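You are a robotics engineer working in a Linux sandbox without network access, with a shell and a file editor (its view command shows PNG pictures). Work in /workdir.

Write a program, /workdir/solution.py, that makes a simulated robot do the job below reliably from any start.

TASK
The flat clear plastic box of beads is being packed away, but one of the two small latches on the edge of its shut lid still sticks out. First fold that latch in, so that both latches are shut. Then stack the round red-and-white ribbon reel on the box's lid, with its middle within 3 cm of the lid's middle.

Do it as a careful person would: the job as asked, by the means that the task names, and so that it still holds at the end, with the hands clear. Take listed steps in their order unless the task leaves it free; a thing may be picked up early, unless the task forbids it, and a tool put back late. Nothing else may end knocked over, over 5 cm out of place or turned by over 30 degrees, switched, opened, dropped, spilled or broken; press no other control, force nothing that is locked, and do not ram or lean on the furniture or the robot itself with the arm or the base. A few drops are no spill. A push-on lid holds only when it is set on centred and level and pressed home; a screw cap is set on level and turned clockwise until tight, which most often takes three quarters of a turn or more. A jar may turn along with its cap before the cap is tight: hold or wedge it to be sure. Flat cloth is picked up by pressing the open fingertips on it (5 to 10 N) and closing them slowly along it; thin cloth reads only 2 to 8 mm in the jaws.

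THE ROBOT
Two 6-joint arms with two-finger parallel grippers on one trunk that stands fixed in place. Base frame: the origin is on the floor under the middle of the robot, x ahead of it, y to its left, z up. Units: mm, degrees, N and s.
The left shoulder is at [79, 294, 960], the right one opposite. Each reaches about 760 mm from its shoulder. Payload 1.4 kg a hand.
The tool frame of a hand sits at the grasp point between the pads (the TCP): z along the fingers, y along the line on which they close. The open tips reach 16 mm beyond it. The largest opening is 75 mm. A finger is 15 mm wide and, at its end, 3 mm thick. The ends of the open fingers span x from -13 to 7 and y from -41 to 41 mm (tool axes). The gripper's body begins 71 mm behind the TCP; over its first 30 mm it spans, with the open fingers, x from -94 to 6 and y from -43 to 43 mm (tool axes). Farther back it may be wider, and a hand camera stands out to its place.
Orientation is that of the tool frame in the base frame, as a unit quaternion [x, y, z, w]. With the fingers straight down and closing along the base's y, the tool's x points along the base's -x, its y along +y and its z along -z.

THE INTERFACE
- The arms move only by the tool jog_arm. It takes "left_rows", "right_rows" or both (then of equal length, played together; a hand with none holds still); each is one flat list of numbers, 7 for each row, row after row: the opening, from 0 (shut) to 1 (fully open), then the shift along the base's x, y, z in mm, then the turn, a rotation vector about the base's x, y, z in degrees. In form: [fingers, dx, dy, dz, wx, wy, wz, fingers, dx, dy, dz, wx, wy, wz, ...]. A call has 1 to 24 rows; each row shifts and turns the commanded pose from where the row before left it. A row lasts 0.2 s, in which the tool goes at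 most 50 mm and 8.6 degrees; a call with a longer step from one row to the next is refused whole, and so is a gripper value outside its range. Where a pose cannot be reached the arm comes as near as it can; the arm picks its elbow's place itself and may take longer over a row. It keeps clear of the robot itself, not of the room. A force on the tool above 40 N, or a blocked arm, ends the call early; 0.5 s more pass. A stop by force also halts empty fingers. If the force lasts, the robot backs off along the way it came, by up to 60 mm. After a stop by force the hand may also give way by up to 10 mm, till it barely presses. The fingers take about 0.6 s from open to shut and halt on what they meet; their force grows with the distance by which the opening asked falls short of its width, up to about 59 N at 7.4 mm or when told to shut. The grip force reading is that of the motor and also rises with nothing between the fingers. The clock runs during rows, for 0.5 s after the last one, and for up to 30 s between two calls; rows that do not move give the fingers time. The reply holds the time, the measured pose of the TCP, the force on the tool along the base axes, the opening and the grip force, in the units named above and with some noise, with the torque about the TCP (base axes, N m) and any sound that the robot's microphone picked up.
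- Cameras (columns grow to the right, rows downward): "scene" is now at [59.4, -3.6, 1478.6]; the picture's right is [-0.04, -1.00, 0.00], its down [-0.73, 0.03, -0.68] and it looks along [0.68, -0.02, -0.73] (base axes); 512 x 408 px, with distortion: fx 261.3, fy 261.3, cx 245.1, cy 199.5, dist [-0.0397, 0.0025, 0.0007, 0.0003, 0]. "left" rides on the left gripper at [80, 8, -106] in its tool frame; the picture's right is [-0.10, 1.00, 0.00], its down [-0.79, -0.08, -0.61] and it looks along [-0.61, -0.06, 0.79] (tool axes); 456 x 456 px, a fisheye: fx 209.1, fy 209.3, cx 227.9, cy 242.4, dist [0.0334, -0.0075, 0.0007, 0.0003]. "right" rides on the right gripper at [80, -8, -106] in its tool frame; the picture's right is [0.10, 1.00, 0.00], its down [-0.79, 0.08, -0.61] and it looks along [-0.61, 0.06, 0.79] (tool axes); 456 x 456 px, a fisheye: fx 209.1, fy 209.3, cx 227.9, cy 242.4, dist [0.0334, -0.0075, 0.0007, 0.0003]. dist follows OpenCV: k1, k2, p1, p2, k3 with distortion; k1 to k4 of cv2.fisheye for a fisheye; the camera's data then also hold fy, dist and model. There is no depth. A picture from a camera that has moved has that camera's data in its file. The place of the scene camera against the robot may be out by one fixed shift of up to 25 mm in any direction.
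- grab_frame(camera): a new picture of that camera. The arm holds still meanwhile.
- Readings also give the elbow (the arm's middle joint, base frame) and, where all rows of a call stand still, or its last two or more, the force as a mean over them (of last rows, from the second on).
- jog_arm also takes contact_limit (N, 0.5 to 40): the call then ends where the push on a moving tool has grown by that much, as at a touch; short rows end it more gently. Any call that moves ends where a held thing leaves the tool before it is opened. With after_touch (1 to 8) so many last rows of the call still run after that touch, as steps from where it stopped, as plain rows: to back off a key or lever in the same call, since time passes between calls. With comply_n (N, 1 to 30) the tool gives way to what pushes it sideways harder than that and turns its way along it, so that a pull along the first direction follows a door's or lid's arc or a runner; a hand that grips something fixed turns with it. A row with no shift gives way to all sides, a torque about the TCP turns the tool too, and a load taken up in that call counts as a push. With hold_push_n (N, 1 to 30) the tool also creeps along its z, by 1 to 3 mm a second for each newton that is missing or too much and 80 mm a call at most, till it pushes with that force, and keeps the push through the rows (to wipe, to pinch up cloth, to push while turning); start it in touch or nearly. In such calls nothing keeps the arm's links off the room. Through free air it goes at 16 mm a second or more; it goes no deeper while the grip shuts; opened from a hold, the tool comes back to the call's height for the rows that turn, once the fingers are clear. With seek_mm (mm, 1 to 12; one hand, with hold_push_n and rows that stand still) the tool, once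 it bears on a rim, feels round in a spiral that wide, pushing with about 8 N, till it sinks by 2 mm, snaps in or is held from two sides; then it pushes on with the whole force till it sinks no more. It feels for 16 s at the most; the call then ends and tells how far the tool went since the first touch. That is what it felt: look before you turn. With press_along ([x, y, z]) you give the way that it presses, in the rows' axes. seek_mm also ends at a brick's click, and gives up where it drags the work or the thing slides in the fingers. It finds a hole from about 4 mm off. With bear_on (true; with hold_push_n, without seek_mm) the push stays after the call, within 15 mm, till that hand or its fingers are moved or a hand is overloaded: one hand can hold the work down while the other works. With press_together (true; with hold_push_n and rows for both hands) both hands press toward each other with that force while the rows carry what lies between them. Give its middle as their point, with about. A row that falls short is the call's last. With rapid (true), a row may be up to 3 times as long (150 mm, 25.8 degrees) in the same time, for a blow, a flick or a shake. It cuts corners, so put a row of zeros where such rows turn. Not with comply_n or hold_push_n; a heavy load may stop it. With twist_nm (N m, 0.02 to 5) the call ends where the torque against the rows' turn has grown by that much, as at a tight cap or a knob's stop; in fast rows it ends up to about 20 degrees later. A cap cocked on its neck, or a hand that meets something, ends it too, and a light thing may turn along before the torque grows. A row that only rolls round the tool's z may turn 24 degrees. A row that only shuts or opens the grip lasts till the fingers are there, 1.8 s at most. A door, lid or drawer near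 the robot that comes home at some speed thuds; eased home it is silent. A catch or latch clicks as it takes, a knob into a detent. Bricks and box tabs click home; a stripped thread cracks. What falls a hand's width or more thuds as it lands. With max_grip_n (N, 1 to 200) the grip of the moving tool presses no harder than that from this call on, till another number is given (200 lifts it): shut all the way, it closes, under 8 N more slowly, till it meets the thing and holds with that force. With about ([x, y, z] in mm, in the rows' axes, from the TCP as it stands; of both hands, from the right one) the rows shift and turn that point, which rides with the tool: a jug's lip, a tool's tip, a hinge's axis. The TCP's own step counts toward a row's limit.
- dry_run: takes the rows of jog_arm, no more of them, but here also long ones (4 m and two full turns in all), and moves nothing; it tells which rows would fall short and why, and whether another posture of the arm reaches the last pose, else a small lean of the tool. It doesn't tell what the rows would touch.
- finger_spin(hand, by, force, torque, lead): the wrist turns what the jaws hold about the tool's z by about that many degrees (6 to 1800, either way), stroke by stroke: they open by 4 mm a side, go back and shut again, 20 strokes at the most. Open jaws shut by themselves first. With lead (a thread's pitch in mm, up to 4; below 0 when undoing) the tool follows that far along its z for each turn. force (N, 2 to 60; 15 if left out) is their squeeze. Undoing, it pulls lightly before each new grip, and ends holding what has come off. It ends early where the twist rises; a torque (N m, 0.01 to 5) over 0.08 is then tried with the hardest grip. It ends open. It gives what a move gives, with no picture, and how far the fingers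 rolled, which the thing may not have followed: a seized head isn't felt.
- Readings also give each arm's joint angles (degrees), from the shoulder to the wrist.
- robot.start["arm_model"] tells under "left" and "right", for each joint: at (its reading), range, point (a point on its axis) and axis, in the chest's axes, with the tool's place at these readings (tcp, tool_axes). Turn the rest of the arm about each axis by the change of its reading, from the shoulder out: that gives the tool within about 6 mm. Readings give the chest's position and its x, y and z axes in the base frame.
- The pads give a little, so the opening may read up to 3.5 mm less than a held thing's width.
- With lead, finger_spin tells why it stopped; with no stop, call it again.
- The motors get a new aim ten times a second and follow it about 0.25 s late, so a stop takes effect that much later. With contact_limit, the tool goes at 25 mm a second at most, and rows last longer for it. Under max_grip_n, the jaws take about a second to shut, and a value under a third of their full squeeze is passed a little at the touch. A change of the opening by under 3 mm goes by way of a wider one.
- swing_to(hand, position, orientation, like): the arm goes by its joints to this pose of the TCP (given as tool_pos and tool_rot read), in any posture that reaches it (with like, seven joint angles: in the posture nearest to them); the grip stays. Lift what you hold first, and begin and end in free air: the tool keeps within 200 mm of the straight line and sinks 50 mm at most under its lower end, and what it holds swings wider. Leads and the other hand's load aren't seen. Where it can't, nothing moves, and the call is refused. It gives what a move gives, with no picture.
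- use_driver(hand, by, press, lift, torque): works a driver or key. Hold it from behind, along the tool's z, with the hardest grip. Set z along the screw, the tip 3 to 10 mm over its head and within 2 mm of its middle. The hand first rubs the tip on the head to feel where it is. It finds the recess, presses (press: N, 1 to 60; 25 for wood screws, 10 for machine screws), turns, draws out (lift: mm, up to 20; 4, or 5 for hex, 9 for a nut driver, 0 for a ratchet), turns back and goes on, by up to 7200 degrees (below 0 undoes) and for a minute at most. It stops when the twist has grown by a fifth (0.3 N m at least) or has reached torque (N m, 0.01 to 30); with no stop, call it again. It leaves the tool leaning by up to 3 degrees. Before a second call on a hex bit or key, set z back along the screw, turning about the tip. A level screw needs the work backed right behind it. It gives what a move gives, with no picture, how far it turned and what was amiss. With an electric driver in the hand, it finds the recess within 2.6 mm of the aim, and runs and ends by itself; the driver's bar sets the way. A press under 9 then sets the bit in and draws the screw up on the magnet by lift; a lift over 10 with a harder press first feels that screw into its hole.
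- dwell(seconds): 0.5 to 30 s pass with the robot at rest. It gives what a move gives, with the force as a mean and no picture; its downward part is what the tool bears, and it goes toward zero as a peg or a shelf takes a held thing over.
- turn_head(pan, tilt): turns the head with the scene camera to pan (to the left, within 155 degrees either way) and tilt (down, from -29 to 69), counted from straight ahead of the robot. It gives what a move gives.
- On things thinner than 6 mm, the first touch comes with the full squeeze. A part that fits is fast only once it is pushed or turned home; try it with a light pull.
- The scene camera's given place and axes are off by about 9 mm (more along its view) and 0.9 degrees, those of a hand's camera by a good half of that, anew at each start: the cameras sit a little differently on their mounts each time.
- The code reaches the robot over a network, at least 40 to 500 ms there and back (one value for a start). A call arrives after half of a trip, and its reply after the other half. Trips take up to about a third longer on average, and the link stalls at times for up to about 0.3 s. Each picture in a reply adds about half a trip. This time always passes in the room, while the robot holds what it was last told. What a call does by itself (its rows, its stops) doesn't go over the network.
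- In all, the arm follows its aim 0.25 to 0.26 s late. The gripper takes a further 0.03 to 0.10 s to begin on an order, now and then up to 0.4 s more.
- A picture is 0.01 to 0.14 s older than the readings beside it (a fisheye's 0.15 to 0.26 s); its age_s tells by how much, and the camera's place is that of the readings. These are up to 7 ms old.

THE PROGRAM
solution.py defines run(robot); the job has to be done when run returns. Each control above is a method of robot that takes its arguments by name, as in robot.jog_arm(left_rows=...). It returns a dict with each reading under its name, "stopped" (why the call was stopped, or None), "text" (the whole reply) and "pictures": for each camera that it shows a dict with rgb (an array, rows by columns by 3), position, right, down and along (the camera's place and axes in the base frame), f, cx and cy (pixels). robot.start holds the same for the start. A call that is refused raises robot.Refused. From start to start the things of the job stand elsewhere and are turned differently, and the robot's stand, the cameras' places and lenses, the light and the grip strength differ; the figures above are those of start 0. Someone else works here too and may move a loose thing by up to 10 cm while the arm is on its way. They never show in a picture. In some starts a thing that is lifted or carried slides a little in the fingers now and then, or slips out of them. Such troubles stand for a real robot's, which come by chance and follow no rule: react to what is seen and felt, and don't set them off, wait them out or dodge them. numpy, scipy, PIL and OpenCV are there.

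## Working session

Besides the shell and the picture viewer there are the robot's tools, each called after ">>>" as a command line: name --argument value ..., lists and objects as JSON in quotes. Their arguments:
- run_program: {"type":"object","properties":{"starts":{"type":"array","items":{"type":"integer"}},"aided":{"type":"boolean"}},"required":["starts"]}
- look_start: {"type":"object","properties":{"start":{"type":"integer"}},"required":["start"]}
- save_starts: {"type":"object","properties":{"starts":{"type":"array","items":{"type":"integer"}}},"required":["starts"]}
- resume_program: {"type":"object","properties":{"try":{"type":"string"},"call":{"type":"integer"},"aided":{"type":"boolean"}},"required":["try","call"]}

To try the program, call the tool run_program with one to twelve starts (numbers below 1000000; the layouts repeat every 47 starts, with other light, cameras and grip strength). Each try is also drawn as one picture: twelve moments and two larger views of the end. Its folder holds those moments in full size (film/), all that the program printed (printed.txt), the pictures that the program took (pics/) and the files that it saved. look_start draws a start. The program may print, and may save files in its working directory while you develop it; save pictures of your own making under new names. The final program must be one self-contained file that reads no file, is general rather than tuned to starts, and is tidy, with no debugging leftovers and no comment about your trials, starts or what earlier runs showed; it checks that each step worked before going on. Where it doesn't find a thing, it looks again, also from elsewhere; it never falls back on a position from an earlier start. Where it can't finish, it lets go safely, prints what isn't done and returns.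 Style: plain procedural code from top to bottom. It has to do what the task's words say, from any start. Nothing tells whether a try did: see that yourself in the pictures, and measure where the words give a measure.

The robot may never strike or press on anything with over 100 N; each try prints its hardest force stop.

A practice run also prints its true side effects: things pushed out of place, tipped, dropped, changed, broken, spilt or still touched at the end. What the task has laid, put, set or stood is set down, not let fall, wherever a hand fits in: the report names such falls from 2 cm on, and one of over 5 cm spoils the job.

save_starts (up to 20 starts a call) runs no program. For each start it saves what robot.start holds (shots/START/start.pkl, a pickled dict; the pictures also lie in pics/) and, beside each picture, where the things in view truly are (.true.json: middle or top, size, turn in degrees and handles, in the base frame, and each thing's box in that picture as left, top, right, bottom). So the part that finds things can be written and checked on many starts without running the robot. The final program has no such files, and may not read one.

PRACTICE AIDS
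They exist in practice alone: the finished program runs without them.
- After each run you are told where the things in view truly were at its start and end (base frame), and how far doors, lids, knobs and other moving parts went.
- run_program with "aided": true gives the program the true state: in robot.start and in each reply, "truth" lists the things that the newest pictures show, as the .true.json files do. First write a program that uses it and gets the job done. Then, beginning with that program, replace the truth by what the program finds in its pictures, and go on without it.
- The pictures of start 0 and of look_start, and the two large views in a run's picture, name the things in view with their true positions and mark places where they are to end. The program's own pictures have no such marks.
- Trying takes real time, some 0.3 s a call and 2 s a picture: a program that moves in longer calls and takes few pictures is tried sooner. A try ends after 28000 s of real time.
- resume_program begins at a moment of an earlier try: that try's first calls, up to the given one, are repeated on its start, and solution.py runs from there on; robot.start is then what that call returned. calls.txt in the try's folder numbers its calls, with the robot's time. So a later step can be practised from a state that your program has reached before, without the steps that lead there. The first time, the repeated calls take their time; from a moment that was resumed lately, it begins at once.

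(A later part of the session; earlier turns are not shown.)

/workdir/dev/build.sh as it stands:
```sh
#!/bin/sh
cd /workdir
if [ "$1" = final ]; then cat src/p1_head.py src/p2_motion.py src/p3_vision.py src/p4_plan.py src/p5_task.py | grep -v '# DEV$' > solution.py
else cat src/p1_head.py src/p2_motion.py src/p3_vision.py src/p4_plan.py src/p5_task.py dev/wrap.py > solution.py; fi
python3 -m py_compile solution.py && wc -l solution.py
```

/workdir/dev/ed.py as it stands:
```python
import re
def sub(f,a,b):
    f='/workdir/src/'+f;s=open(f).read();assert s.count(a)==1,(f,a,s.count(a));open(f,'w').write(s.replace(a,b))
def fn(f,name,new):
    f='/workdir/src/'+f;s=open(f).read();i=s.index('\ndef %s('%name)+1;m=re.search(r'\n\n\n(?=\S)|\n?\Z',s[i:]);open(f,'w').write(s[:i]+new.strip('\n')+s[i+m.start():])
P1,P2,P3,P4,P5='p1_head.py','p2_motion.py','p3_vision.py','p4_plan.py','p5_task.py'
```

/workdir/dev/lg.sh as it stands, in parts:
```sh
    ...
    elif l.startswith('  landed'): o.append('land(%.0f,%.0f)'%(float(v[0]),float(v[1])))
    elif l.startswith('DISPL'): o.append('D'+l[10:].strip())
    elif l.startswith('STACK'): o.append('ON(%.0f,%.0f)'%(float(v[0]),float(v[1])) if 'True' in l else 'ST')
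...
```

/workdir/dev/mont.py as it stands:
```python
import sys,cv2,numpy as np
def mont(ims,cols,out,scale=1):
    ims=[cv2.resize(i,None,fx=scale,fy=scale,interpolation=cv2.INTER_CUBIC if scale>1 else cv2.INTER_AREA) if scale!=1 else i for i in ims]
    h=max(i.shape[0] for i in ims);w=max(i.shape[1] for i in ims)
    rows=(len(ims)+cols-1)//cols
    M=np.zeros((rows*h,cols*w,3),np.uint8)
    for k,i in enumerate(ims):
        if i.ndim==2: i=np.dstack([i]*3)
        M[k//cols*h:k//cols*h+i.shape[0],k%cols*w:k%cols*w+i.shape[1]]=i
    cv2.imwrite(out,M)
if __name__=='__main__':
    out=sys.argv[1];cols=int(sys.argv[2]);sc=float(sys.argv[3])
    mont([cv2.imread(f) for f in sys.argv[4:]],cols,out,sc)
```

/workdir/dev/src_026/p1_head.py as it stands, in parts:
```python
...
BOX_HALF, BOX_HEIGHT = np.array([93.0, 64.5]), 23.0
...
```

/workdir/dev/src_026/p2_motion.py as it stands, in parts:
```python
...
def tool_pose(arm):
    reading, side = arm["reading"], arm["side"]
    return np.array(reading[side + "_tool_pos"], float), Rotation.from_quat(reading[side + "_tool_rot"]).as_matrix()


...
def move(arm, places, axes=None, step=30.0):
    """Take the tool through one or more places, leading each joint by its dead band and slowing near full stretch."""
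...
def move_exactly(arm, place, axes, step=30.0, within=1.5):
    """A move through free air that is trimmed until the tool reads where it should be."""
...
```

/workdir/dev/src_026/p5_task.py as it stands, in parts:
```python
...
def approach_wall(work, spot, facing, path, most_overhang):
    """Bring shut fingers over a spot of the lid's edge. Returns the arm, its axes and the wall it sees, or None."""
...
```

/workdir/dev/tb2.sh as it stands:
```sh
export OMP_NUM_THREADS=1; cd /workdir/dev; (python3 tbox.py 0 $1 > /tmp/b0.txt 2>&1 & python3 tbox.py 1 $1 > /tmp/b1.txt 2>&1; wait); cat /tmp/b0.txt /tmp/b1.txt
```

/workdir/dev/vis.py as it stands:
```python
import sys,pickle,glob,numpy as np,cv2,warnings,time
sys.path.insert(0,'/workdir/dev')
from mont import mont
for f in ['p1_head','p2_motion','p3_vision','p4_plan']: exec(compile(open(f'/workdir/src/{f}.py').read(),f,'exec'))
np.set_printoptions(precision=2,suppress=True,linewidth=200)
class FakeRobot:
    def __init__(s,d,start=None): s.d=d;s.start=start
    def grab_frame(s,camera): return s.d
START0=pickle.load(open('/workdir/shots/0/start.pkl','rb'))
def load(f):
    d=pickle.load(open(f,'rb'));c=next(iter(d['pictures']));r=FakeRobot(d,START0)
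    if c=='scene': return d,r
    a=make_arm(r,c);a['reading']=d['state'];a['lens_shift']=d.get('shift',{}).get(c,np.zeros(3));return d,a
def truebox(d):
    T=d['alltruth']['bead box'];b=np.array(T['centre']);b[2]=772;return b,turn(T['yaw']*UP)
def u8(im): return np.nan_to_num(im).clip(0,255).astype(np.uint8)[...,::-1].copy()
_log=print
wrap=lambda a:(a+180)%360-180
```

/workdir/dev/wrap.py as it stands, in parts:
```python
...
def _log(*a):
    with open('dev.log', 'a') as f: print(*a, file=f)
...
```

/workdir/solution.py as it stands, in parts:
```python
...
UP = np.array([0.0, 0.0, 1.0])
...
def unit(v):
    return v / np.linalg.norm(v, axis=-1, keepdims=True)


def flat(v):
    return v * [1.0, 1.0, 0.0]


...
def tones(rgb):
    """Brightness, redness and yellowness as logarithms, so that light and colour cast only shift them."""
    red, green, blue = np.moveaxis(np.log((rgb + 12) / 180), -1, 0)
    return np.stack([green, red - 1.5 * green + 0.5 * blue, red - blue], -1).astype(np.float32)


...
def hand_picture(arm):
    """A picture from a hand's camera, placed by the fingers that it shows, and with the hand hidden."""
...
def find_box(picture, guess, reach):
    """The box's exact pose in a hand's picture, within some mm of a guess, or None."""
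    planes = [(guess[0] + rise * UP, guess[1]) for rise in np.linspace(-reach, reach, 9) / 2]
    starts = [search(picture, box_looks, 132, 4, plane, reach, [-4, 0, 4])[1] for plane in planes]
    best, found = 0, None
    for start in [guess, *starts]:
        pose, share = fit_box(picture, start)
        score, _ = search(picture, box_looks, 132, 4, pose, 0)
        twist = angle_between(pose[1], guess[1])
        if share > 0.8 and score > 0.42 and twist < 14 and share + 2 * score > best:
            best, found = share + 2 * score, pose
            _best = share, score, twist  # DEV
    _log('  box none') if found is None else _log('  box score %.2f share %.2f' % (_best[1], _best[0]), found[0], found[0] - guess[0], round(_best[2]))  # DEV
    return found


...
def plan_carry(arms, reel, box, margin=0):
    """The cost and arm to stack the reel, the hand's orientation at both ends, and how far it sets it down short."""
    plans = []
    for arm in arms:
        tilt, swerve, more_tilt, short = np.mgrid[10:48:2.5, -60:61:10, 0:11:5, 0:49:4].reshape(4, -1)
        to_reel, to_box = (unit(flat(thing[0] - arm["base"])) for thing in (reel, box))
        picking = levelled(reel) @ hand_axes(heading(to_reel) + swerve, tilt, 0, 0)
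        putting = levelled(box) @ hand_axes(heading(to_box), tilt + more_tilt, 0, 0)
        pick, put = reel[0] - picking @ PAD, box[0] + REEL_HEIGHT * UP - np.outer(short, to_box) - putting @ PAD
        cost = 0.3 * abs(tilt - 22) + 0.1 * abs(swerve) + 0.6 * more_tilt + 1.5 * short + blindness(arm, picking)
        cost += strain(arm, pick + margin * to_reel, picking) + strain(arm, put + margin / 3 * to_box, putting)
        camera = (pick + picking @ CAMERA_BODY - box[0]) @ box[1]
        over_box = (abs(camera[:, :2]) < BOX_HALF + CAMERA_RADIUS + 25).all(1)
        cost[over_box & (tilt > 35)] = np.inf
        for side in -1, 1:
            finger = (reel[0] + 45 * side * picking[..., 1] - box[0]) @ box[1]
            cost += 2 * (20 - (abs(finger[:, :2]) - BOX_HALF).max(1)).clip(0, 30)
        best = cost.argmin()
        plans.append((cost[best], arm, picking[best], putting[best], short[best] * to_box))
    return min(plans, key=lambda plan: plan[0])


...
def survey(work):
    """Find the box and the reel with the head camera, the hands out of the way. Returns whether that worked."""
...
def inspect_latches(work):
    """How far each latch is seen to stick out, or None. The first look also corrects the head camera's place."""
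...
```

```bash
cd /workdir; f() { sed -E 's/(stack_reel|shut_latch)>//; s/ o [0-9.]+ [-0-9.]+//' | cut -c1-190; }; grep -B5 -A1 'reel not' runs/026_start144/dev.log | f; echo; grep -B5 -A1 'reel not' runs/026_start151/dev.log | f; echo; grep -B4 -A6 'reel score 0.38' runs/026_start158/dev.log | f; echo; grep -A22 'replanned' runs/026_start155/dev.log | f | tail -17
```

```text
30 GRAB right carry_reel>look>hand_picture
  reel score 0.66 rest 0.01 [ 571.9 -244.7  769.1] [-0.9  2. ] [ 5.5 -4.3 -2.4]
  carry 0.15576111116548227 [23.3 26.5] [ 0.  0. -0.]
31 69.5 r carry_reel>grip_reel>move_exactly [544.7, -246.6, 796.7] F [-0.5, 0.2, 1.7] | -0.0 [442.0, -52.0, 760.0] -160.0 [651.0, -273.0, 758.0] 0
32 GRAB right carry_reel>grip_reel>look>hand_picture
  reel not found
33 71.7 r carry_reel>let_go>set_grip [544.6, -246.6, 796.6] F [-1.0, -0.2, 1.8] | -0.0 [442.0, -52.0, 760.0] -160.0 [651.0, -273.0, 758.0] 0

  reel score 0.65 rest 0.07 [595.6 -54.5 778. ] [-1.4  3.6] [-21.4 -13.8   3.5]
  carry 7.712700344870223 [50.7 49.8] [ 0. -0. -0.]
28 60.4 l carry_reel>grip_reel>move_exactly [570.2, -37.6, 799.7] F [-1.0, 1.2, 1.8] | -0.0 [687.0, 148.0, 760.0] 18.0 [539.0, -49.0, 758.0] 0
29 61.5 l carry_reel>grip_reel>move_exactly [570.0, -38.9, 803.8] F [5.4, -2.2, -2.4] | -0.0 [687.0, 148.0, 760.0] 18.0 [539.0, -49.0, 758.0] 0
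30 GRAB left carry_reel>grip_reel>look>hand_picture
  reel not found
31 63.9 l carry_reel>let_go>set_grip [570.7, -39.1, 804.0] F [3.6, -2.0, -2.4] | -0.0 [687.0, 148.0, 760.0] 18.0 [539.0, -49.0, 758.0] 0

30 GRAB left carry_reel>view_box>look>hand_picture
  box score 0.82 share 1.00 [571.1  84.9 779.2] [0.2 1.4 6.2] 4
31 68.7 l carry_reel>travel [480.7, -92.4, 845.7] F [-0.2, -0.7, 2.0] | -0.0 [565.0, 106.0, 760.0] 78.0 [516.0, -181.0, 758.0] 0
32 GRAB left carry_reel>look>hand_picture
  reel score 0.38 rest 0.17 [ 507.8 -196.   789.7] [-3.2  3.9] [  5.7 -82.7  20.5]
  carry 7.659480242890664 [52.6 51.7] [ 0. -0. -0.]
33 72.9 l carry_reel>grip_reel>move_exactly [488.7, -173.8, 817.4] F [-6.1, 7.6, 2.6] | -0.0 [565.0, 106.0, 760.0] 78.0 [517.0, -191.0, 758.0] 0
34 GRAB left carry_reel>grip_reel>look>hand_picture
  reel score 0.84 rest 0.08 [ 512.  -209.7  787.4] [-4.3  5. ] [  4.2 -13.8  -2.3]
35 77.3 l carry_reel>grip_reel>move_exactly [495.0, -190.4, 792.6] F [-7.6, 10.8, 3.8] | -0.0 [565.0, 106.0, 760.0] 78.0 [517.0, -191.0, 758.0] 0
36 78.2 l carry_reel>grip_reel>move_exactly [494.7, -190.5, 791.6] F [-1.5, 2.4, 2.3] | -0.0 [565.0, 106.0, 760.0] 78.0 [517.0, -191.0, 758.0] 0

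16 35.5 r fold_latch [685.7, -82.6, 778.8] F [0.5, -0.8, 2.2] | 70.0 [616.0, -25.0, 760.0] -158.0 [625.0, -308.0, 758.0] 0
  at [ 0.1  7.8 -4.6] for [ 0  7 -5]
17 36.8 r fold_latch [685.0, -82.2, 772.9] F [-1.4, -0.3, 2.4] | 64.3 [616.0, -25.0, 760.0] -158.0 [625.0, -308.0, 758.0] 0
  at [  0.5   7.2 -10.5] for [  0   5 -11]
18 38.1 r fold_latch [685.0, -81.1, 769.9] F [4.2, -0.9, 0.1] | 49.6 [616.0, -25.0, 760.0] -158.0 [625.0, -308.0, 758.0] 0
  at [  0.    6.1 -13.5] for [  0   2 -13]
19 39.4 r fold_latch [685.0, -79.7, 769.8] F [7.4, 0.8, -2.6] | 36.7 [616.0, -25.0, 760.0] -158.0 [625.0, -308.0, 758.0] 0
  at [ -0.5   4.8 -13.6] for [  0  -1 -13]
20 41.0 r fold_latch [684.4, -78.3, 768.5] F [5.9, -0.4, -2.6] | 27.5 [616.0, -24.0, 760.0] -158.0 [625.0, -308.0, 758.0] 0
  at [ -0.5   3.3 -14.9] for [  0  -4 -13]
21 42.5 r fold_latch [682.4, -74.2, 767.1] F [8.1, 0.8, -2.3] heard:click | -0.0 [616.0, -24.0, 760.0] -158.0 [625.0, -308.0, 758.0] 0
  at [ -0.2  -1.2 -16.3] for [  0  -8 -12]
22 44.8 r fold_latch [687.3, -86.2, 806.7] F [0.2, 0.2, -2.2] | -0.0 [616.0, -24.0, 760.0] -158.0 [625.0, -308.0, 758.0] 0
23 46.1 r survey>park>travel [687.4, -87.3, 845.8] F [-1.1, 0.1, -3.9] | -0.0 [616.0, -24.0, 760.0] -158.0 [625.0, -308.0, 758.0] 0
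24 51.0 r survey>park>travel [301.0, -409.2, 961.3] F [2.1, 0.1, -0.7] | -0.0 [616.0, -24.0, 760.0] -158.0 [625.0, -308.0, 758.0] 0
25 GRAB scene survey
SURVEY reel 0.65 box 0.70 [ 625. -303.  766.] [615.6 -21.9 773. ] -158
```

```bash
cd /workdir/dev; python3 - <<'E'
from ed import *
fn(P5,'fold_latch','''
def fold_latch(work, along):
    """Wipe a latch down and inward with the fingertips until it clicks. Returns whether they got to wipe it."""
    wipe = np.array([[0, 8, 5], [0, 7, -5], [0, 5, -11], [0, 2, -13], [0, -1, -13], [0, -4, -13],
                     [0, -8, -12], [0, -12, -11], [0, -16, -10]])
    ready = approach_wall(work, complex(along, BOX_HALF[1]), 1j, wipe[:7:2], 10)
    if ready is None:
        return False
    arm, axes, (origin, wall_axes) = ready
    clicks = arm["clicks"]
    move_exactly(arm, origin + wall_axes @ wipe[0], axes, 8)
    _log('  at', (tool_pose(arm)[0] - origin) @ wall_axes)  # DEV
    for point in wipe[1:]:
        went = move(arm, origin + wall_axes @ point, axes, 4)
        _log('  at', (tool_pose(arm)[0] - origin) @ wall_axes, 'for', point)  # DEV
        past_wall = (origin - tool_pose(arm)[0]) @ wall_axes[:, 1]
        if not went or arm["clicks"] > clicks or past_wall > 5:
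            break
    move(arm, origin + [[0, 11, -7], [0, 12, 30]] @ wall_axes.T, axes, 8)
    return True
''')
E
cd ..; dev/build.sh
```

```text
1091 solution.py
```

>>> run_program --starts '[168,169,176,178,181,182,183,186]' --aided true

```text
start 168: the program ran to its end; ended at 95 s after 44 calls; force stops 0; side effects: none; picture: runs/027_start168/film.png
truly, at the start (base frame, mm): ribbon reel middle [449.0, -152.0, 758.0], turned -2.0 degrees; bead box middle [629.0, -10.0, 760.0], turned -175.0 degrees; bead box lid middle [629.0, -9.0, 772.0], turned to -0.0 degrees (shut 0.0, open 184.0)
truly, at the end (base frame, mm): ribbon reel middle [631.0, -6.0, 781.0], turned 3.0 degrees; bead box middle [629.0, -10.0, 760.0], turned -175.0 degrees; tailor's chalk middle [661.0, -368.0, 753.0], turned -70.0 degrees; index card middle [680.0, 350.0, 751.0], turned -85.0 degrees
truly, parts that move: bead box lid turns from 0 (shut) to 184 (open) degrees: -0 at the start, -0 to -0 on the way, -0 at the end; winder crank turns from 0 (shut) to 360 (open) degrees: 0 at the start, 0 to 0 on the way, 0 at the end; right bead box latch turns from 0 (shut) to 70 (open) degrees: -0 at the start, -0 to -0 on the way, -0 at the end; left bead box latch turns from 0 (shut) to 70 (open) degrees: 70 at the start, -0 to 70 on the way, -0 at the end; felt flower turns from 0 (shut) to 55 (open) degrees: 0.2 at the start, 0.2 to 0.2 on the way, 0.2 at the end; felt flower turns from 0 (shut) to 55 (open) degrees: 0 at the start, 0 to 0 on the way, 0 at the end

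start 169: the program ran to its end; ended at 89 s after 43 calls; force stops 0; side effects: none; picture: runs/027_start169/film.png
truly, at the start (base frame, mm): ribbon reel middle [537.0, -242.0, 758.0], turned 23.0 degrees; bead box middle [609.0, 79.0, 760.0], turned 178.0 degrees; bead box lid middle [609.0, 80.0, 772.0], turned to -0.0 degrees (shut 0.0, open 184.0); tailor's chalk middle [661.0, -368.0, 753.0], turned -70.0 degrees
truly, at the end (base frame, mm): left bead box latch middle [658.0, 12.0, 767.0], turned to -0.0 degrees (shut 0.0, open 70.0); ribbon reel middle [614.0, 86.0, 781.0], turned 50.0 degrees; bead box middle [609.0, 79.0, 760.0], turned 178.0 degrees; tailor's chalk middle [661.0, -368.0, 753.0], turned -70.0 degrees; index card middle [680.0, 350.0, 751.0], turned -85.0 degrees
truly, parts that move: bead box lid turns from 0 (shut) to 184 (open) degrees: -0 at the start, -0 to -0 on the way, -0 at the end; winder crank turns from 0 (shut) to 360 (open) degrees: 0 at the start, 0 to 0 on the way, 0 at the end; left bead box latch turns from 0 (shut) to 70 (open) degrees: 70 at the start, -0 to 70 on the way, -0 at the end; right bead box latch turns from 0 (shut) to 70 (open) degrees: -0 at the start, -0 to -0 on the way, -0 at the end; felt flower turns from 0 (shut) to 55 (open) degrees: 0.2 at the start, 0.2 to 0.2 on the way, 0.2 at the end

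start 176: the program ran to its end; ended at 75 s after 41 calls; force stops 0; side effects: none; picture: runs/027_start176/film.png
truly, at the start (base frame, mm): ribbon reel middle [411.0, -153.0, 758.0], turned 96.0 degrees; bead box middle [636.0, 44.0, 760.0], turned -35.0 degrees; bead box lid middle [636.0, 43.0, 772.0], turned to -0.0 degrees (shut 0.0, open 184.0); index card middle [680.0, 300.0, 751.0], turned -85.0 degrees
truly, at the end (base frame, mm): left bead box latch middle [633.0, 127.0, 767.0], turned to 0.0 degrees (shut 0.0, open 70.0); ribbon reel middle [638.0, 39.0, 781.0], turned 123.0 degrees; bead box middle [636.0, 44.0, 760.0], turned -35.0 degrees; tailor's chalk middle [661.0, -418.0, 753.0], turned -70.0 degrees; index card middle [680.0, 300.0, 751.0], turned -85.0 degrees
truly, parts that move: bead box lid turns from 0 (shut) to 184 (open) degrees: -0 at the start, -0 to -0 on the way, -0 at the end; winder crank turns from 0 (shut) to 360 (open) degrees: 0 at the start, 0 to 0 on the way, 0 at the end; glue pot switch turns from 12 (shut) to -12 (open) degrees: 12 at the start, 12 to 12 on the way, 12 at the end; felt flower turns from 0 (shut) to 55 (open) degrees: 0.2 at the start, 0.2 to 0.2 on the way, 0.2 at the end; left bead box latch turns from 0 (shut) to 70 (open) degrees: 70 at the start, 0 to 70 on the way, 0 at the end; right bead box latch turns from 0 (shut) to 70 (open) degrees: -0 at the start, -0 to -0 on the way, -0 at the end; felt flower turns from 0 (shut) to 55 (open) degrees: 0.2 at the start, 0.2 to 0.2 on the way, 0.2 at the end; felt flower turns from 0 (shut) to 55 (open) degrees: 0 at the start, 0 to 0 on the way, 0 at the end

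start 178: the program ran to its end; ended at 87 s after 45 calls; force stops 0; side effects: none; picture: runs/027_start178/film.png
truly, at the start (base frame, mm): ribbon reel middle [556.0, -162.0, 758.0], turned -179.0 degrees; bead box middle [499.0, 98.0, 760.0], turned 121.0 degrees; right bead box latch middle [416.0, 107.0, 767.0], turned to -0.0 degrees (shut 0.0, open 70.0); bead box lid middle [499.0, 98.0, 772.0], turned to -0.0 degrees (shut 0.0, open 184.0)
truly, at the end (base frame, mm): left bead box latch middle [468.0, 20.0, 767.0], turned to 0.0 degrees (shut 0.0, open 70.0); ribbon reel middle [505.0, 102.0, 781.0], turned -153.0 degrees; bead box middle [499.0, 98.0, 760.0], turned 121.0 degrees; right bead box latch middle [416.0, 107.0, 767.0], turned to -0.0 degrees (shut 0.0, open 70.0); bead box lid middle [499.0, 98.0, 772.0], turned to -0.0 degrees (shut 0.0, open 184.0)
truly, parts that move: right bead box latch turns from 0 (shut) to 70 (open) degrees: -0 at the start, -0 to -0 on the way, -0 at the end; bead box lid turns from 0 (shut) to 184 (open) degrees: -0 at the start, -0 to -0 on the way, -0 at the end; left bead box latch turns from 0 (shut) to 70 (open) degrees: 70 at the start, 0 to 70 on the way, 0 at the end

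start 181: the program ran to its end; ended at 88 s after 45 calls; force stops 0; side effects: none; picture: runs/027_start181/film.png
truly, at the start (base frame, mm): ribbon reel middle [508.0, -142.0, 758.0], turned -151.0 degrees; bead box middle [624.0, 68.0, 760.0], turned 144.0 degrees; bead box lid middle [625.0, 68.0, 772.0], turned to -0.0 degrees (shut 0.0, open 184.0); index card middle [730.0, 350.0, 751.0], turned -85.0 degrees
truly, at the end (base frame, mm): left bead box latch middle [627.0, -15.0, 767.0], turned to -0.0 degrees (shut 0.0, open 70.0); ribbon reel middle [627.0, 69.0, 781.0], turned -128.0 degrees; bead box middle [625.0, 68.0, 760.0], turned 144.0 degrees
truly, parts that move: bead box lid turns from 0 (shut) to 184 (open) degrees: -0 at the start, -0 to -0 on the way, -0 at the end; left bead box latch turns from 0 (shut) to 70 (open) degrees: 70 at the start, -0 to 70 on the way, -0 at the end; right bead box latch turns from 0 (shut) to 70 (open) degrees: -0 at the start, -0 to -0 on the way, -0 at the end; felt flower turns from 0 (shut) to 55 (open) degrees: 0.2 at the start, 0.2 to 0.2 on the way, 0.2 at the end

start 182: the program ran to its end; ended at 66 s after 40 calls; force stops 0; side effects: none; picture: runs/027_start182/film.png
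truly, at the start (base frame, mm): ribbon reel middle [392.0, -119.0, 758.0], turned 55.0 degrees; bead box middle [445.0, 193.0, 760.0], turned -14.0 degrees; elastic cord hank middle [380.0, 253.0, 755.0], turned 10.0 degrees; bead box lid middle [444.0, 193.0, 772.0], turned to -0.0 degrees (shut 0.0, open 184.0)
truly, at the end (base frame, mm): left bead box latch middle [412.0, 270.0, 767.0], turned to 0.0 degrees (shut 0.0, open 70.0); ribbon reel middle [447.0, 191.0, 781.0], turned 90.0 degrees; bead box middle [445.0, 193.0, 760.0], turned -14.0 degrees; elastic cord hank middle [380.0, 253.0, 755.0], turned 10.0 degrees; bead box lid middle [445.0, 193.0, 772.0], turned to -0.0 degrees (shut 0.0, open 184.0); right bead box latch middle [510.0, 245.0, 767.0], turned to -0.0 degrees (shut 0.0, open 70.0); tailor's chalk middle [661.0, -368.0, 753.0], turned -70.0 degrees; index card middle [680.0, 350.0, 751.0], turned -85.0 degrees
truly, parts that move: bead box lid turns from 0 (shut) to 184 (open) degrees: -0 at the start, -0 to -0 on the way, -0 at the end; left bead box latch turns from 0 (shut) to 70 (open) degrees: 70 at the start, 0 to 70 on the way, 0 at the end; right bead box latch turns from 0 (shut) to 70 (open) degrees: -0 at the start, -0 to -0 on the way, -0 at the end; kitchen scale tare button slides from 0 (shut) to 2 (open) mm: -0 at the start, -0 to -0 on the way, -0 at the end

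start 183: the program ran to its end; ended at 85 s after 43 calls; force stops 0; side effects: none; picture: runs/027_start183/film.png
truly, at the start (base frame, mm): ribbon reel middle [422.0, -102.0, 758.0], turned -61.0 degrees; bead box middle [620.0, 152.0, 760.0], turned 118.0 degrees; bead box lid middle [620.0, 152.0, 772.0], turned to -0.0 degrees (shut 0.0, open 184.0); index card middle [680.0, 350.0, 751.0], turned -85.0 degrees
truly, at the end (base frame, mm): left bead box latch middle [585.0, 76.0, 767.0], turned to 0.0 degrees (shut 0.0, open 70.0); ribbon reel middle [626.0, 157.0, 781.0], turned -26.0 degrees; bead box middle [620.0, 152.0, 760.0], turned 118.0 degrees; right bead box latch middle [538.0, 165.0, 767.0], turned to -0.0 degrees (shut 0.0, open 70.0); tailor's chalk middle [661.0, -368.0, 753.0], turned -70.0 degrees; index card middle [680.0, 350.0, 751.0], turned -85.0 degrees; bead box lid middle [620.0, 152.0, 772.0], turned to -0.0 degrees (shut 0.0, open 184.0)
truly, parts that move: bead box lid turns from 0 (shut) to 184 (open) degrees: -0 at the start, -0 to -0 on the way, -0 at the end; left bead box latch turns from 0 (shut) to 70 (open) degrees: 70 at the start, 0 to 70 on the way, 0 at the end; glue pot switch turns from 12 (shut) to -12 (open) degrees: 12 at the start, 12 to 12 on the way, 12 at the end; right bead box latch turns from 0 (shut) to 70 (open) degrees: -0 at the start, -0 to -0 on the way, -0 at the end; kitchen scale tare button slides from 0 (shut) to 2 (open) mm: -0 at the start, -0 to -0 on the way, -0 at the end; felt flower turns from 0 (shut) to 55 (open) degrees: 0.2 at the start, 0.2 to 0.2 on the way, 0.2 at the end; felt flower turns from 0 (shut) to 55 (open) degrees: 0.2 at the start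, 0.2 to 0.2 on the way, 0.2 at the end; felt flower turns from 0 (shut) to 55 (open) degrees: 0 at the start, 0 to 0 on the way, 0 at the end

start 186: the program ran to its end; ended at 107 s after 54 calls; force stops 0; side effects: none; picture: runs/027_start186/film.png
truly, at the start (base frame, mm): ribbon reel middle [395.0, -96.0, 758.0], turned -109.0 degrees; bead box middle [615.0, 162.0, 760.0], turned -53.0 degrees; bead box lid middle [615.0, 162.0, 772.0], turned to -0.0 degrees (shut 0.0, open 184.0); index card middle [680.0, 350.0, 751.0], turned -85.0 degrees
truly, at the end (base frame, mm): left bead box latch middle [618.0, 232.0, 767.0], turned to -0.0 degrees (shut 0.0, open 70.0); ribbon reel middle [605.0, 148.0, 781.0], turned -74.0 degrees; bead box middle [604.0, 150.0, 760.0], turned -47.0 degrees; elastic cord hank middle [582.0, 235.0, 755.0], turned -22.0 degrees; tailor's chalk middle [661.0, -368.0, 753.0], turned -70.0 degrees; index card middle [680.0, 350.0, 751.0], turned -85.0 degrees; bead box lid middle [604.0, 150.0, 772.0], turned to -0.0 degrees (shut 0.0, open 184.0)
truly, parts that move: bead box lid turns from 0 (shut) to 184 (open) degrees: -0 at the start, -0 to 0.1 on the way, -0 at the end; winder crank turns from 0 (shut) to 360 (open) degrees: 0 at the start, 0 to 0 on the way, 0 at the end; felt flower turns from 0 (shut) to 55 (open) degrees: 0.2 at the start, 0.2 to 0.2 on the way, 0.2 at the end; felt flower turns from 0 (shut) to 55 (open) degrees: 0 at the start, 0 to 0 on the way, 0 at the end; left bead box latch turns from 0 (shut) to 70 (open) degrees: 70 at the start, -0 to 70 on the way, -0 at the end; right bead box latch turns from 0 (shut) to 70 (open) degrees: -0 at the start, -0 to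 -0 on the way, -0 at the end; felt flower turns from 0 (shut) to 55 (open) degrees: 0.2 at the start, 0.2 to 0.2 on the way, 0.2 at the end; glue pot switch turns from 12 (shut) to -12 (open) degrees: 12 at the start, 12 to 12 on the way, 12 at the end
```

```bash
cd /workdir; dev/lg.sh runs/027_* | sed 's/S([^)]*) /S /g'; cp -r src dev/src_027
```

```text
027_start168 lens0.75 lens0.73 S L[12.  5.5] Ar oh-10 click@0,3,-12/2 S L[5.5 5. ] ST c8r c7/44 grip70.8 down-2 S ON(-4,-0) 
027_start169 lens0.71 lens0.61 S L[12.5 6.5] Ar oh-10 click@-0,5,-11/5 S L[6.5 7. ] ST c13r c11/51 grip70.7 down2 S ON(-5,-3) 
027_start176 lens0.68 lens0.66 S L[10. 5.] Al oh-5 click@0,6,-12/5 S L[5. 5.] ST c7l c6/44 grip70.8 down-2 S ON(-2,4) 
027_start178 lens0.54 lens0.68 S L[13.  6.5] Al oh-3 click@0,5,-11/5 S L[6.5 5.5] ST c3r c4/34 grip70.9 down-1 S ON(-2,-1) 
027_start181 lens0.68 lens0.75 S L[12.  5.5] Ar oh-11 click@-2,3,-13/2 S L[5.5 6. ] ST c12l c6/46 grip70.7 down-2 S ON(-2,-0) 
027_start182 lens0.63 lens0.58 S L[12.5 5.5] Al oh-3 click@-0,5,-11/5 S L[5.5 5. ] ST c0l c0/24 grip70.7 down-2 S ON(-2,1) 
027_start183 lens0.67 lens0.77 S L[13.  5.5] Al oh-5 click@-0,6,-12/5 S L[6. 6.] ST c3l c2/32 grip70.8 down0 S ON(-4,-0) 
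027_start186 lens0.68 lens0.68 S L[12. 6.] PUSH-27 Al oh2 S Al oh-3 click@1,7,-9/5 S L[6. 6.5] ST c2l c2/26 grip70.9 down-2 S ON(-0,0) 
```

```bash
cd /workdir; cat > dev/inject.py <<'E'

# ======== fault injection (development only)
_plan_carry = plan_carry
_todo = [10, 25, 41]
def plan_carry(arms, reel, box, margin=0):
    p = list(_plan_carry(arms, reel, box, margin))
    if margin == 0 and _todo:
        way = unit(flat(reel[0] - box[0])); d = _todo[0]
        p[4] = -way * ((BOX_HALF + d) / abs(way @ box[1])[:2]).min(); _log('INJECT', d)
    return tuple(p)
_grip_reel = grip_reel
def grip_reel(*a):
    ok = _grip_reel(*a)
    if ok and _todo: _todo.pop(0)
    return ok
def shut_latch(work):
    return survey(work) and inspect_latches(work) is not None
E
dev/build.sh; cat dev/inject.py >> solution.py; sed -i "s/    elif l.startswith('DISPL')/    elif l.startswith('INJECT'): o.append('INJ'+v[0])\n    elif l.startswith('DISPL')/" dev/lg.sh
```

```text
1091 solution.py
```

>>> run_program --starts '[181,182,177,159]' --aided true

```text
start 181: the program ran to its end; ended at 179 s after 87 calls; force stops 0; side effects: none; picture: runs/028_start181/film.png
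truly, at the start (base frame, mm): ribbon reel middle [508.0, -142.0, 758.0], turned -151.0 degrees; bead box middle [624.0, 68.0, 760.0], turned 144.0 degrees; bead box lid middle [625.0, 68.0, 772.0], turned to -0.0 degrees (shut 0.0, open 184.0); index card middle [730.0, 350.0, 751.0], turned -85.0 degrees
truly, at the end (base frame, mm): left bead box latch middle [625.0, -18.0, 772.0], turned to 65.4 degrees (shut 0.0, open 70.0); ribbon reel middle [632.0, 76.0, 781.0], turned -138.0 degrees; bead box middle [624.0, 68.0, 760.0], turned 144.0 degrees
truly, parts that move: bead box lid turns from 0 (shut) to 184 (open) degrees: -0 at the start, -0 to -0 on the way, -0 at the end; left bead box latch turns from 0 (shut) to 70 (open) degrees: 70 at the start, 65.4 to 70 on the way, 65.4 at the end; right bead box latch turns from 0 (shut) to 70 (open) degrees: -0 at the start, -0 to -0 on the way, -0 at the end; felt flower turns from 0 (shut) to 55 (open) degrees: 0.2 at the start, 0.2 to 0.2 on the way, 0.2 at the end

start 182: the program ran to its end; ended at 345 s after 149 calls; force stops 0; side effects: none; picture: runs/028_start182/film.png
truly, at the start (base frame, mm): ribbon reel middle [392.0, -119.0, 758.0], turned 55.0 degrees; bead box middle [445.0, 193.0, 760.0], turned -14.0 degrees; elastic cord hank middle [380.0, 253.0, 755.0], turned 10.0 degrees; bead box lid middle [444.0, 193.0, 772.0], turned to -0.0 degrees (shut 0.0, open 184.0)
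truly, at the end (base frame, mm): left bead box latch middle [414.0, 272.0, 772.0], turned to 70.0 degrees (shut 0.0, open 70.0); ribbon reel middle [456.0, 86.0, 758.0], turned 80.0 degrees; bead box middle [447.0, 192.0, 760.0], turned -14.0 degrees; elastic cord hank middle [381.0, 251.0, 755.0], turned 11.0 degrees; bead box lid middle [447.0, 192.0, 772.0], turned to -0.0 degrees (shut 0.0, open 184.0); right bead box latch middle [511.0, 245.0, 767.0], turned to -0.0 degrees (shut 0.0, open 70.0); tailor's chalk middle [661.0, -368.0, 753.0], turned -70.0 degrees; index card middle [680.0, 350.0, 751.0], turned -85.0 degrees
truly, parts that move: bead box lid turns from 0 (shut) to 184 (open) degrees: -0 at the start, -0 to -0 on the way, -0 at the end; left bead box latch turns from 0 (shut) to 70 (open) degrees: 70 at the start, 70 to 70 on the way, 70 at the end; right bead box latch turns from 0 (shut) to 70 (open) degrees: -0 at the start, -0 to -0 on the way, -0 at the end; winder crank turns from 0 (shut) to 360 (open) degrees: 0 at the start, 0 to 0 on the way, 0 at the end; kitchen scale tare button slides from 0 (shut) to 2 (open) mm: -0 at the start, -0 to -0 on the way, -0 at the end
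Not done: the reel is not on the middle of the lid.

start 177: the program ran to its end; ended at 224 s after 100 calls; force stops 0; side effects: none; picture: runs/028_start177/film.png
truly, at the start (base frame, mm): ribbon reel middle [471.0, -259.0, 758.0], turned -157.0 degrees; bead box middle [688.0, -7.0, 760.0], turned -2.0 degrees; bead box lid middle [688.0, -7.0, 772.0], turned to -0.0 degrees (shut 0.0, open 184.0); index card middle [730.0, 300.0, 751.0], turned -85.0 degrees
truly, at the end (base frame, mm): left bead box latch middle [640.0, 65.0, 772.0], turned to 69.7 degrees (shut 0.0, open 70.0); ribbon reel middle [694.0, -2.0, 781.0], turned 161.0 degrees; bead box middle [688.0, -6.0, 760.0], turned -2.0 degrees; winder crank middle [604.0, 695.0, 802.0], turned to 0.0 degrees (shut 0.0, open 360.0)
truly, parts that move: bead box lid turns from 0 (shut) to 184 (open) degrees: -0 at the start, -0 to -0 on the way, -0 at the end; winder crank turns from 0 (shut) to 360 (open) degrees: 0 at the start, 0 to 0 on the way, 0 at the end; left bead box latch turns from 0 (shut) to 70 (open) degrees: 70 at the start, 69.7 to 70 on the way, 69.7 at the end; felt flower turns from 0 (shut) to 55 (open) degrees: 0.2 at the start, 0.2 to 0.2 on the way, 0.2 at the end; felt flower turns from 0 (shut) to 55 (open) degrees: 0 at the start, 0 to 0 on the way, 0 at the end; right bead box latch turns from 0 (shut) to 70 (open) degrees: -0 at the start, -0 to -0 on the way, -0 at the end; felt flower turns from 0 (shut) to 55 (open) degrees: 0.2 at the start, 0.2 to 0.2 on the way, 0.2 at the end

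start 159: the program ran to its end; ended at 295 s after 135 calls; force stops 0; side effects: none; picture: runs/028_start159/film.png
truly, at the start (base frame, mm): ribbon reel middle [588.0, -163.0, 758.0], turned -10.0 degrees; bead box middle [590.0, 79.0, 760.0], turned 93.0 degrees; bead box lid middle [591.0, 79.0, 772.0], turned to -0.0 degrees (shut 0.0, open 184.0); tailor's chalk middle [711.0, -318.0, 753.0], turned -70.0 degrees
truly, at the end (base frame, mm): left bead box latch middle [509.0, 48.0, 772.0], turned to 69.9 degrees (shut 0.0, open 70.0); ribbon reel middle [586.0, 95.0, 781.0], turned -19.0 degrees; bead box middle [582.0, 94.0, 760.0], turned 87.0 degrees; right bead box latch middle [518.0, 149.0, 767.0], turned to -0.0 degrees (shut 0.0, open 70.0)
truly, parts that move: bead box lid turns from 0 (shut) to 184 (open) degrees: -0 at the start, -0 to -0 on the way, -0 at the end; left bead box latch turns from 0 (shut) to 70 (open) degrees: 70 at the start, 69.9 to 70 on the way, 69.9 at the end; right bead box latch turns from 0 (shut) to 70 (open) degrees: -0 at the start, -0 to -0 on the way, -0 at the end; felt flower turns from 0 (shut) to 55 (open) degrees: 0.2 at the start, 0.2 to 0.2 on the way, 0.2 at the end
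```

```bash
cd /workdir; dev/build.sh; dev/lg.sh runs/028_* | sed 's/lens[0-9.]* //g'; for r in 181 182 177 159; do echo $r; grep -B1 'GRAB scene' runs/028_start$r/dev.log | grep -o '\[[^[]*$' | sed 's/\.0//g' | tr '\n' ';'; echo; done
```

```text
1091 solution.py
028_start159 S(.64,.70) ST c8r INJ10 c9/45 grip70.7 b.50,0.84 down1 S(.57,.69) ST c49r b.48,1.00 NOREEL S(.69,.69) ST c5l INJ25 c5/36 grip70.8 down-6 S(.60,.69) ST c29r r(.45,.03) INJ41 c22/53 grip70.7 NOBOX down-7 S(.67,.69) ST c9l c8/38 S(.65,.68) ST c6l c8/38 S(.66,.70) ST c7l c5/38 grip70.9 down-4 S(.65,.70) ON(-2,0) 
028_start177 S(.75,.71) ST c19r INJ10 c17/46 r(.78,.18) grip70.5 NOBOX down7 S(.52,.73) ST c80r NOBOX S(.52,.73) ST c80r b.42,1.00 r(.49,.12) INJ25 c47/53 grip71.8 NOBOX down2 S(.53,.70) ST c81r b.45,1.00 NOREEL S(.68,.70) ST c24r INJ41 c21/46 r(.71,.18) grip70.7 NOBOX down-9 S(.69,.72) ST c50r r(.66,.25) c27/48 grip70.9 down5 S(.64,.62) ON(-7,-9) 
028_start181 S(.71,.68) ST c12l INJ10 c6/46 grip71.0 b.51,1.00 down-1 S(.59,.71) ST c25r b.49,1.00 r(.44,.02) INJ25 c15/56 grip71.5 NOBOX down-10 S(.60,.71) ST c22r b.50,0.97 r(.43,.02) INJ41 c15/56 grip71.7 NOBOX down-9 S(.67,.70) ST c14r c14/45 grip70.4 down4 S(.67,.65) ON(-4,-3) 
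028_start182 S(.67,.59) ST c1l INJ10 c0/24 grip70.7 down-1 S(.60,.61) ST c32r NOBOX S(.61,.61) ST c57l NOBOX S(.61,.60) ST c32r NOBOX S(.60,.61) ST c32r NOBOX S(.60,.61) ST c46l NOBOX S(.61,.61) ST c32r NOBOX S(.61,.61) ST c57l NOBOX S(.61,.61) ST c32r r(.39,.06) INJ25 c6/42 grip70.5 NOBOX down-4 S(.63,.61) ST c10r b.43,1.00 r(.49,.04) INJ41 c9/50 grip71.5 NOBOX down-6 S(.65,.62) ST c8l b.46,1.00 r(.38,.03) c9/20 grip0.0 S(.65,.61) ST c8l b.52,1.00 r(.64,.06) c8/24 r(.35,.18) S(.65,.62) ST c8l b.50,1.00 r(.59,.05) c8/24 r(.34,.18) S(.65,.62) ST c7l NOBOX S(.64,.62) Not done: the reel is not on the middle of the lid.
181
[-0.2  0.9  4.4] 0.75325954;[578, -7, 771] 23;[576, -7, 771] 22;[569, -16, 758] 0;[632, 76, 781] 0;
182
[-7.1  0.   4.8] 0.5899535;[439, 113, 775] 31;[439, 113, 775] 31;[439, 113, 775] 31;[439, 113, 775] 31;[439, 113, 775] 31;[439, 113, 775] 31;[439, 113, 775] 31;[439, 113, 775] 31;[445, 101, 772] 24;[441, 89, 770] 20;[456, 86, 758] 0;[456, 86, 758] 0;[456, 86, 758] 0;[456, 86, 758] 0;
177
[-1.8 -3.3  2.5] 0.6436953;[636, -90, 773] 27;[636, -90, 773] 26;[636, -92, 773] 25;[596, -162, 758] 0;[627, -108, 758] 0;[694, -2, 781] 0;
159
[-7.1  1.6  0.5] 0.779596;[596, -32, 774] 27;[525, -91, 758] 0;[556, -42, 771] 23;[553, -60, 758] 0;[552, -60, 758] 0;[552, -60, 758] 0;[586, 95, 781] 0;
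```

```bash
cd /workdir/dev; python3 - <<'E'
from ed import *
sub(P3,"""    planes = [(guess[0] + rise""","""    ribbon = ndimage.binary_dilation(tones(picture["rgb"])[..., 1] > 0.5, iterations=3)
    picture = dict(picture, rgb=np.where(ribbon[..., None], np.nan, picture["rgb"]))
    planes = [(guess[0] + rise""")
sub(P3,"score > 0.42 and twist","score > 0.37 and twist")
sub(P4,"""        for side in -1, 1:
            finger = (reel[0] + 45 * side * picking[..., 1] - box[0]) @ box[1]
            cost += 2 * (20 - (abs(finger[:, :2]) - BOX_HALF).max(1)).clip(0, 30)
""","""        for aside, back in (-44, -5), (44, -5), (-44, 35), (44, 35), (0, 60):
            passed = reel[0] + aside * picking[..., 1] - back * np.cross(picking[..., 1], UP)
            gap = (abs((passed - box[0]) @ box[1])[:, :2] - BOX_HALF).max(1)
            cost += np.where(gap > 5 + margin / 3, (25 - gap).clip(0), np.inf)
""")
E
cat > t.py <<'E'
import vis
from vis import *
vis._log=lambda *a:L.append(a)
for f in sorted(glob.glob('/workdir/runs/028*/g*t.pkl')):
    d,a=load(f);L=[]
    if 'view_box' not in d['who']: continue
    a['clarity']=1;p=hand_picture(a);g=truebox(d);r=find_box(p,g,60);print(f[23:-4],L[-1][0][6:],'' if r is None else (r[0]-g[0]).round(),end='; ')
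E
python3 t.py; sh tb2.sh 0; cd ..;  dev/build.sh; cat dev/inject.py >> solution.py
```

```text
159/g008_left score 0.81 share 1.00 [-7. -0. -3.]; 159/g012_right score 0.81 share 1.00 [-2. -6. -3.]; 159/g032_right score 0.79 share 1.00 [-2. -6. -3.]; 159/g039_left score 0.80 share 1.00 [-6. -1. -6.]; 159/g060_right score 0.78 share 1.00 [-2. -6. -3.]; 159/g080_left score 0.79 share 1.00 [-7. -1. -5.]; 159/g097_left score 0.78 share 1.00 [ 4. -4. -2.]; 159/g116_left score 0.78 share 1.00 [ 4. -3. -2.]; 177/g008_left score 0.75 share 1.00 [ -1.   2. -10.]; 177/g011_right score 0.72 share 1.00 [ 1. -3. -3.]; 177/g030_right score 0.72 share 1.00 [ 2. -2. -1.]; 177/g035_right score 0.72 share 1.00 [-1.  2. -2.]; 177/g056_right score 0.71 share 1.00 [-2. -0. -1.]; 177/g063_right score 0.74 share 1.00 [-1. -1. -1.]; 177/g083_right score 0.74 share 1.00 [-2. -1. -1.]; 181/g009_left score 0.76 share 1.00 [  7. -17.  12.]; 181/g012_left score 0.77 share 1.00 [ 6. -4. 13.]; 181/g034_right score 0.75 share 1.00 [ 5. -1. -2.]; 181/g053_right score 0.74 share 0.97 [ 5. -1. -2.]; 181/g071_right score 0.75 share 1.00 [ 5. -1. -2.]; 182/g008_left score 0.69 share 1.00 [-0. -6.  5.]; 182/g011_left score 0.61 share 1.00 [ -2. -10.  -1.]; 182/g029_right score 0.69 share 1.00 [ 4.  7. 14.]; 182/g033_left score 0.61 share 1.00 [ -1. -10.  -2.]; 182/g038_right score 0.66 share 1.00 [-8.  1.  9.]; 182/g043_right score 0.69 share 1.00 [-9.  3.  8.]; 182/g047_left score 0.61 share 1.00 [-1. -8.  6.]; 182/g051_right score 0.69 share 1.00 [ 2. 10. 14.]; 182/g056_left score 0.60 share 1.00 [ -2. -13.  -1.]; 182/g061_right score 0.66 share 1.00 [ 2.  8. 13.]; 182/g079_right score 0.70 share 1.00 [ 3.  8. 13.]; 182/g096_left score 0.62 share 1.00 [-0. -8.  7.]; 182/g114_left score 0.63 share 1.00 [-0.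 -8.  7.]; 182/g130_left score 0.63 share 1.00 [-0. -8.  7.]; 182/g147_left score 0.64 share 1.00 [-0. -8.  7.]; Traceback (most recent call last):
  File "/workdir/dev/tbox.py", line 20, in <module>
    ref=REF[f][0];low=tool_pose(a)[0][2]-ref[0][2]<45
        ~~~^^^
KeyError: '/workdir/runs/024_start157/g010_left.pkl'
Traceback (most recent call last):
  File "/workdir/dev/tbox.py", line 20, in <module>
    ref=REF[f][0];low=tool_pose(a)[0][2]-ref[0][2]<45
        ~~~^^^
KeyError: '/workdir/runs/024_start157/g008_left.pkl'
1094 solution.py
```

>>> run_program --starts '[182,159,153]' --aided true

```text
start 182: the program ran to its end; ended at 191 s after 91 calls; force stops 0; side effects: none; picture: runs/029_start182/film.png
truly, at the start (base frame, mm): ribbon reel middle [392.0, -119.0, 758.0], turned 55.0 degrees; bead box middle [445.0, 193.0, 760.0], turned -14.0 degrees; elastic cord hank middle [380.0, 253.0, 755.0], turned 10.0 degrees; bead box lid middle [444.0, 193.0, 772.0], turned to -0.0 degrees (shut 0.0, open 184.0)
truly, at the end (base frame, mm): left bead box latch middle [413.0, 273.0, 772.0], turned to 70.0 degrees (shut 0.0, open 70.0); ribbon reel middle [450.0, 198.0, 781.0], turned 58.0 degrees; bead box middle [445.0, 193.0, 760.0], turned -14.0 degrees; elastic cord hank middle [380.0, 253.0, 755.0], turned 11.0 degrees; bead box lid middle [444.0, 193.0, 772.0], turned to -0.0 degrees (shut 0.0, open 184.0); tailor's chalk middle [661.0, -368.0, 753.0], turned -70.0 degrees; index card middle [680.0, 350.0, 751.0], turned -85.0 degrees
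truly, parts that move: bead box lid turns from 0 (shut) to 184 (open) degrees: -0 at the start, -0 to -0 on the way, -0 at the end; left bead box latch turns from 0 (shut) to 70 (open) degrees: 70 at the start, 70 to 70 on the way, 70 at the end; right bead box latch turns from 0 (shut) to 70 (open) degrees: -0 at the start, -0 to -0 on the way, -0 at the end; winder crank turns from 0 (shut) to 360 (open) degrees: 0 at the start, 0 to 0 on the way, 0 at the end

start 159: the program ran to its end; ended at 206 s after 96 calls; force stops 0; side effects: none; picture: runs/029_start159/film.png
truly, at the start (base frame, mm): ribbon reel middle [588.0, -163.0, 758.0], turned -10.0 degrees; bead box middle [590.0, 79.0, 760.0], turned 93.0 degrees; bead box lid middle [591.0, 79.0, 772.0], turned to -0.0 degrees (shut 0.0, open 184.0); tailor's chalk middle [711.0, -318.0, 753.0], turned -70.0 degrees
truly, at the end (base frame, mm): left bead box latch middle [524.0, 24.0, 772.0], turned to 70.0 degrees (shut 0.0, open 70.0); ribbon reel middle [594.0, 83.0, 781.0], turned -84.0 degrees; bead box middle [590.0, 79.0, 760.0], turned 93.0 degrees; right bead box latch middle [521.0, 125.0, 767.0], turned to -0.0 degrees (shut 0.0, open 70.0)
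truly, parts that move: bead box lid turns from 0 (shut) to 184 (open) degrees: -0 at the start, -0 to -0 on the way, -0 at the end; left bead box latch turns from 0 (shut) to 70 (open) degrees: 70 at the start, 70 to 70 on the way, 70 at the end; right bead box latch turns from 0 (shut) to 70 (open) degrees: -0 at the start, -0 to -0 on the way, -0 at the end

start 153: the program ran to its end; ended at 317 s after 149 calls; force stops 0; side effects: none; picture: runs/029_start153/film.png
truly, at the start (base frame, mm): left bead box latch middle [434.0, 76.0, 772.0], turned to 70.0 degrees (shut 0.0, open 70.0); ribbon reel middle [507.0, -287.0, 758.0], turned 47.0 degrees; bead box middle [515.0, 50.0, 760.0], turned 36.0 degrees; elastic cord hank middle [428.0, 38.0, 755.0], turned 61.0 degrees; bead box lid middle [516.0, 49.0, 772.0], turned to -0.0 degrees (shut 0.0, open 184.0)
truly, at the end (base frame, mm): left bead box latch middle [433.0, 76.0, 772.0], turned to 69.5 degrees (shut 0.0, open 70.0); ribbon reel middle [518.0, 50.0, 781.0], turned -15.0 degrees; bead box middle [515.0, 50.0, 760.0], turned 36.0 degrees; right bead box latch middle [517.0, 133.0, 767.0], turned to -0.0 degrees (shut 0.0, open 70.0); winder crank middle [604.0, 695.0, 802.0], turned to 0.0 degrees (shut 0.0, open 360.0); elastic cord hank middle [428.0, 38.0, 755.0], turned 61.0 degrees
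truly, parts that move: left bead box latch turns from 0 (shut) to 70 (open) degrees: 70 at the start, 69.5 to 70 on the way, 69.5 at the end; bead box lid turns from 0 (shut) to 184 (open) degrees: -0 at the start, -0 to -0 on the way, -0 at the end; winder crank turns from 0 (shut) to 360 (open) degrees: 0 at the start, 0 to 0 on the way, 0 at the end; right bead box latch turns from 0 (shut) to 70 (open) degrees: -0 at the start, -0 to -0 on the way, -0 at the end
```

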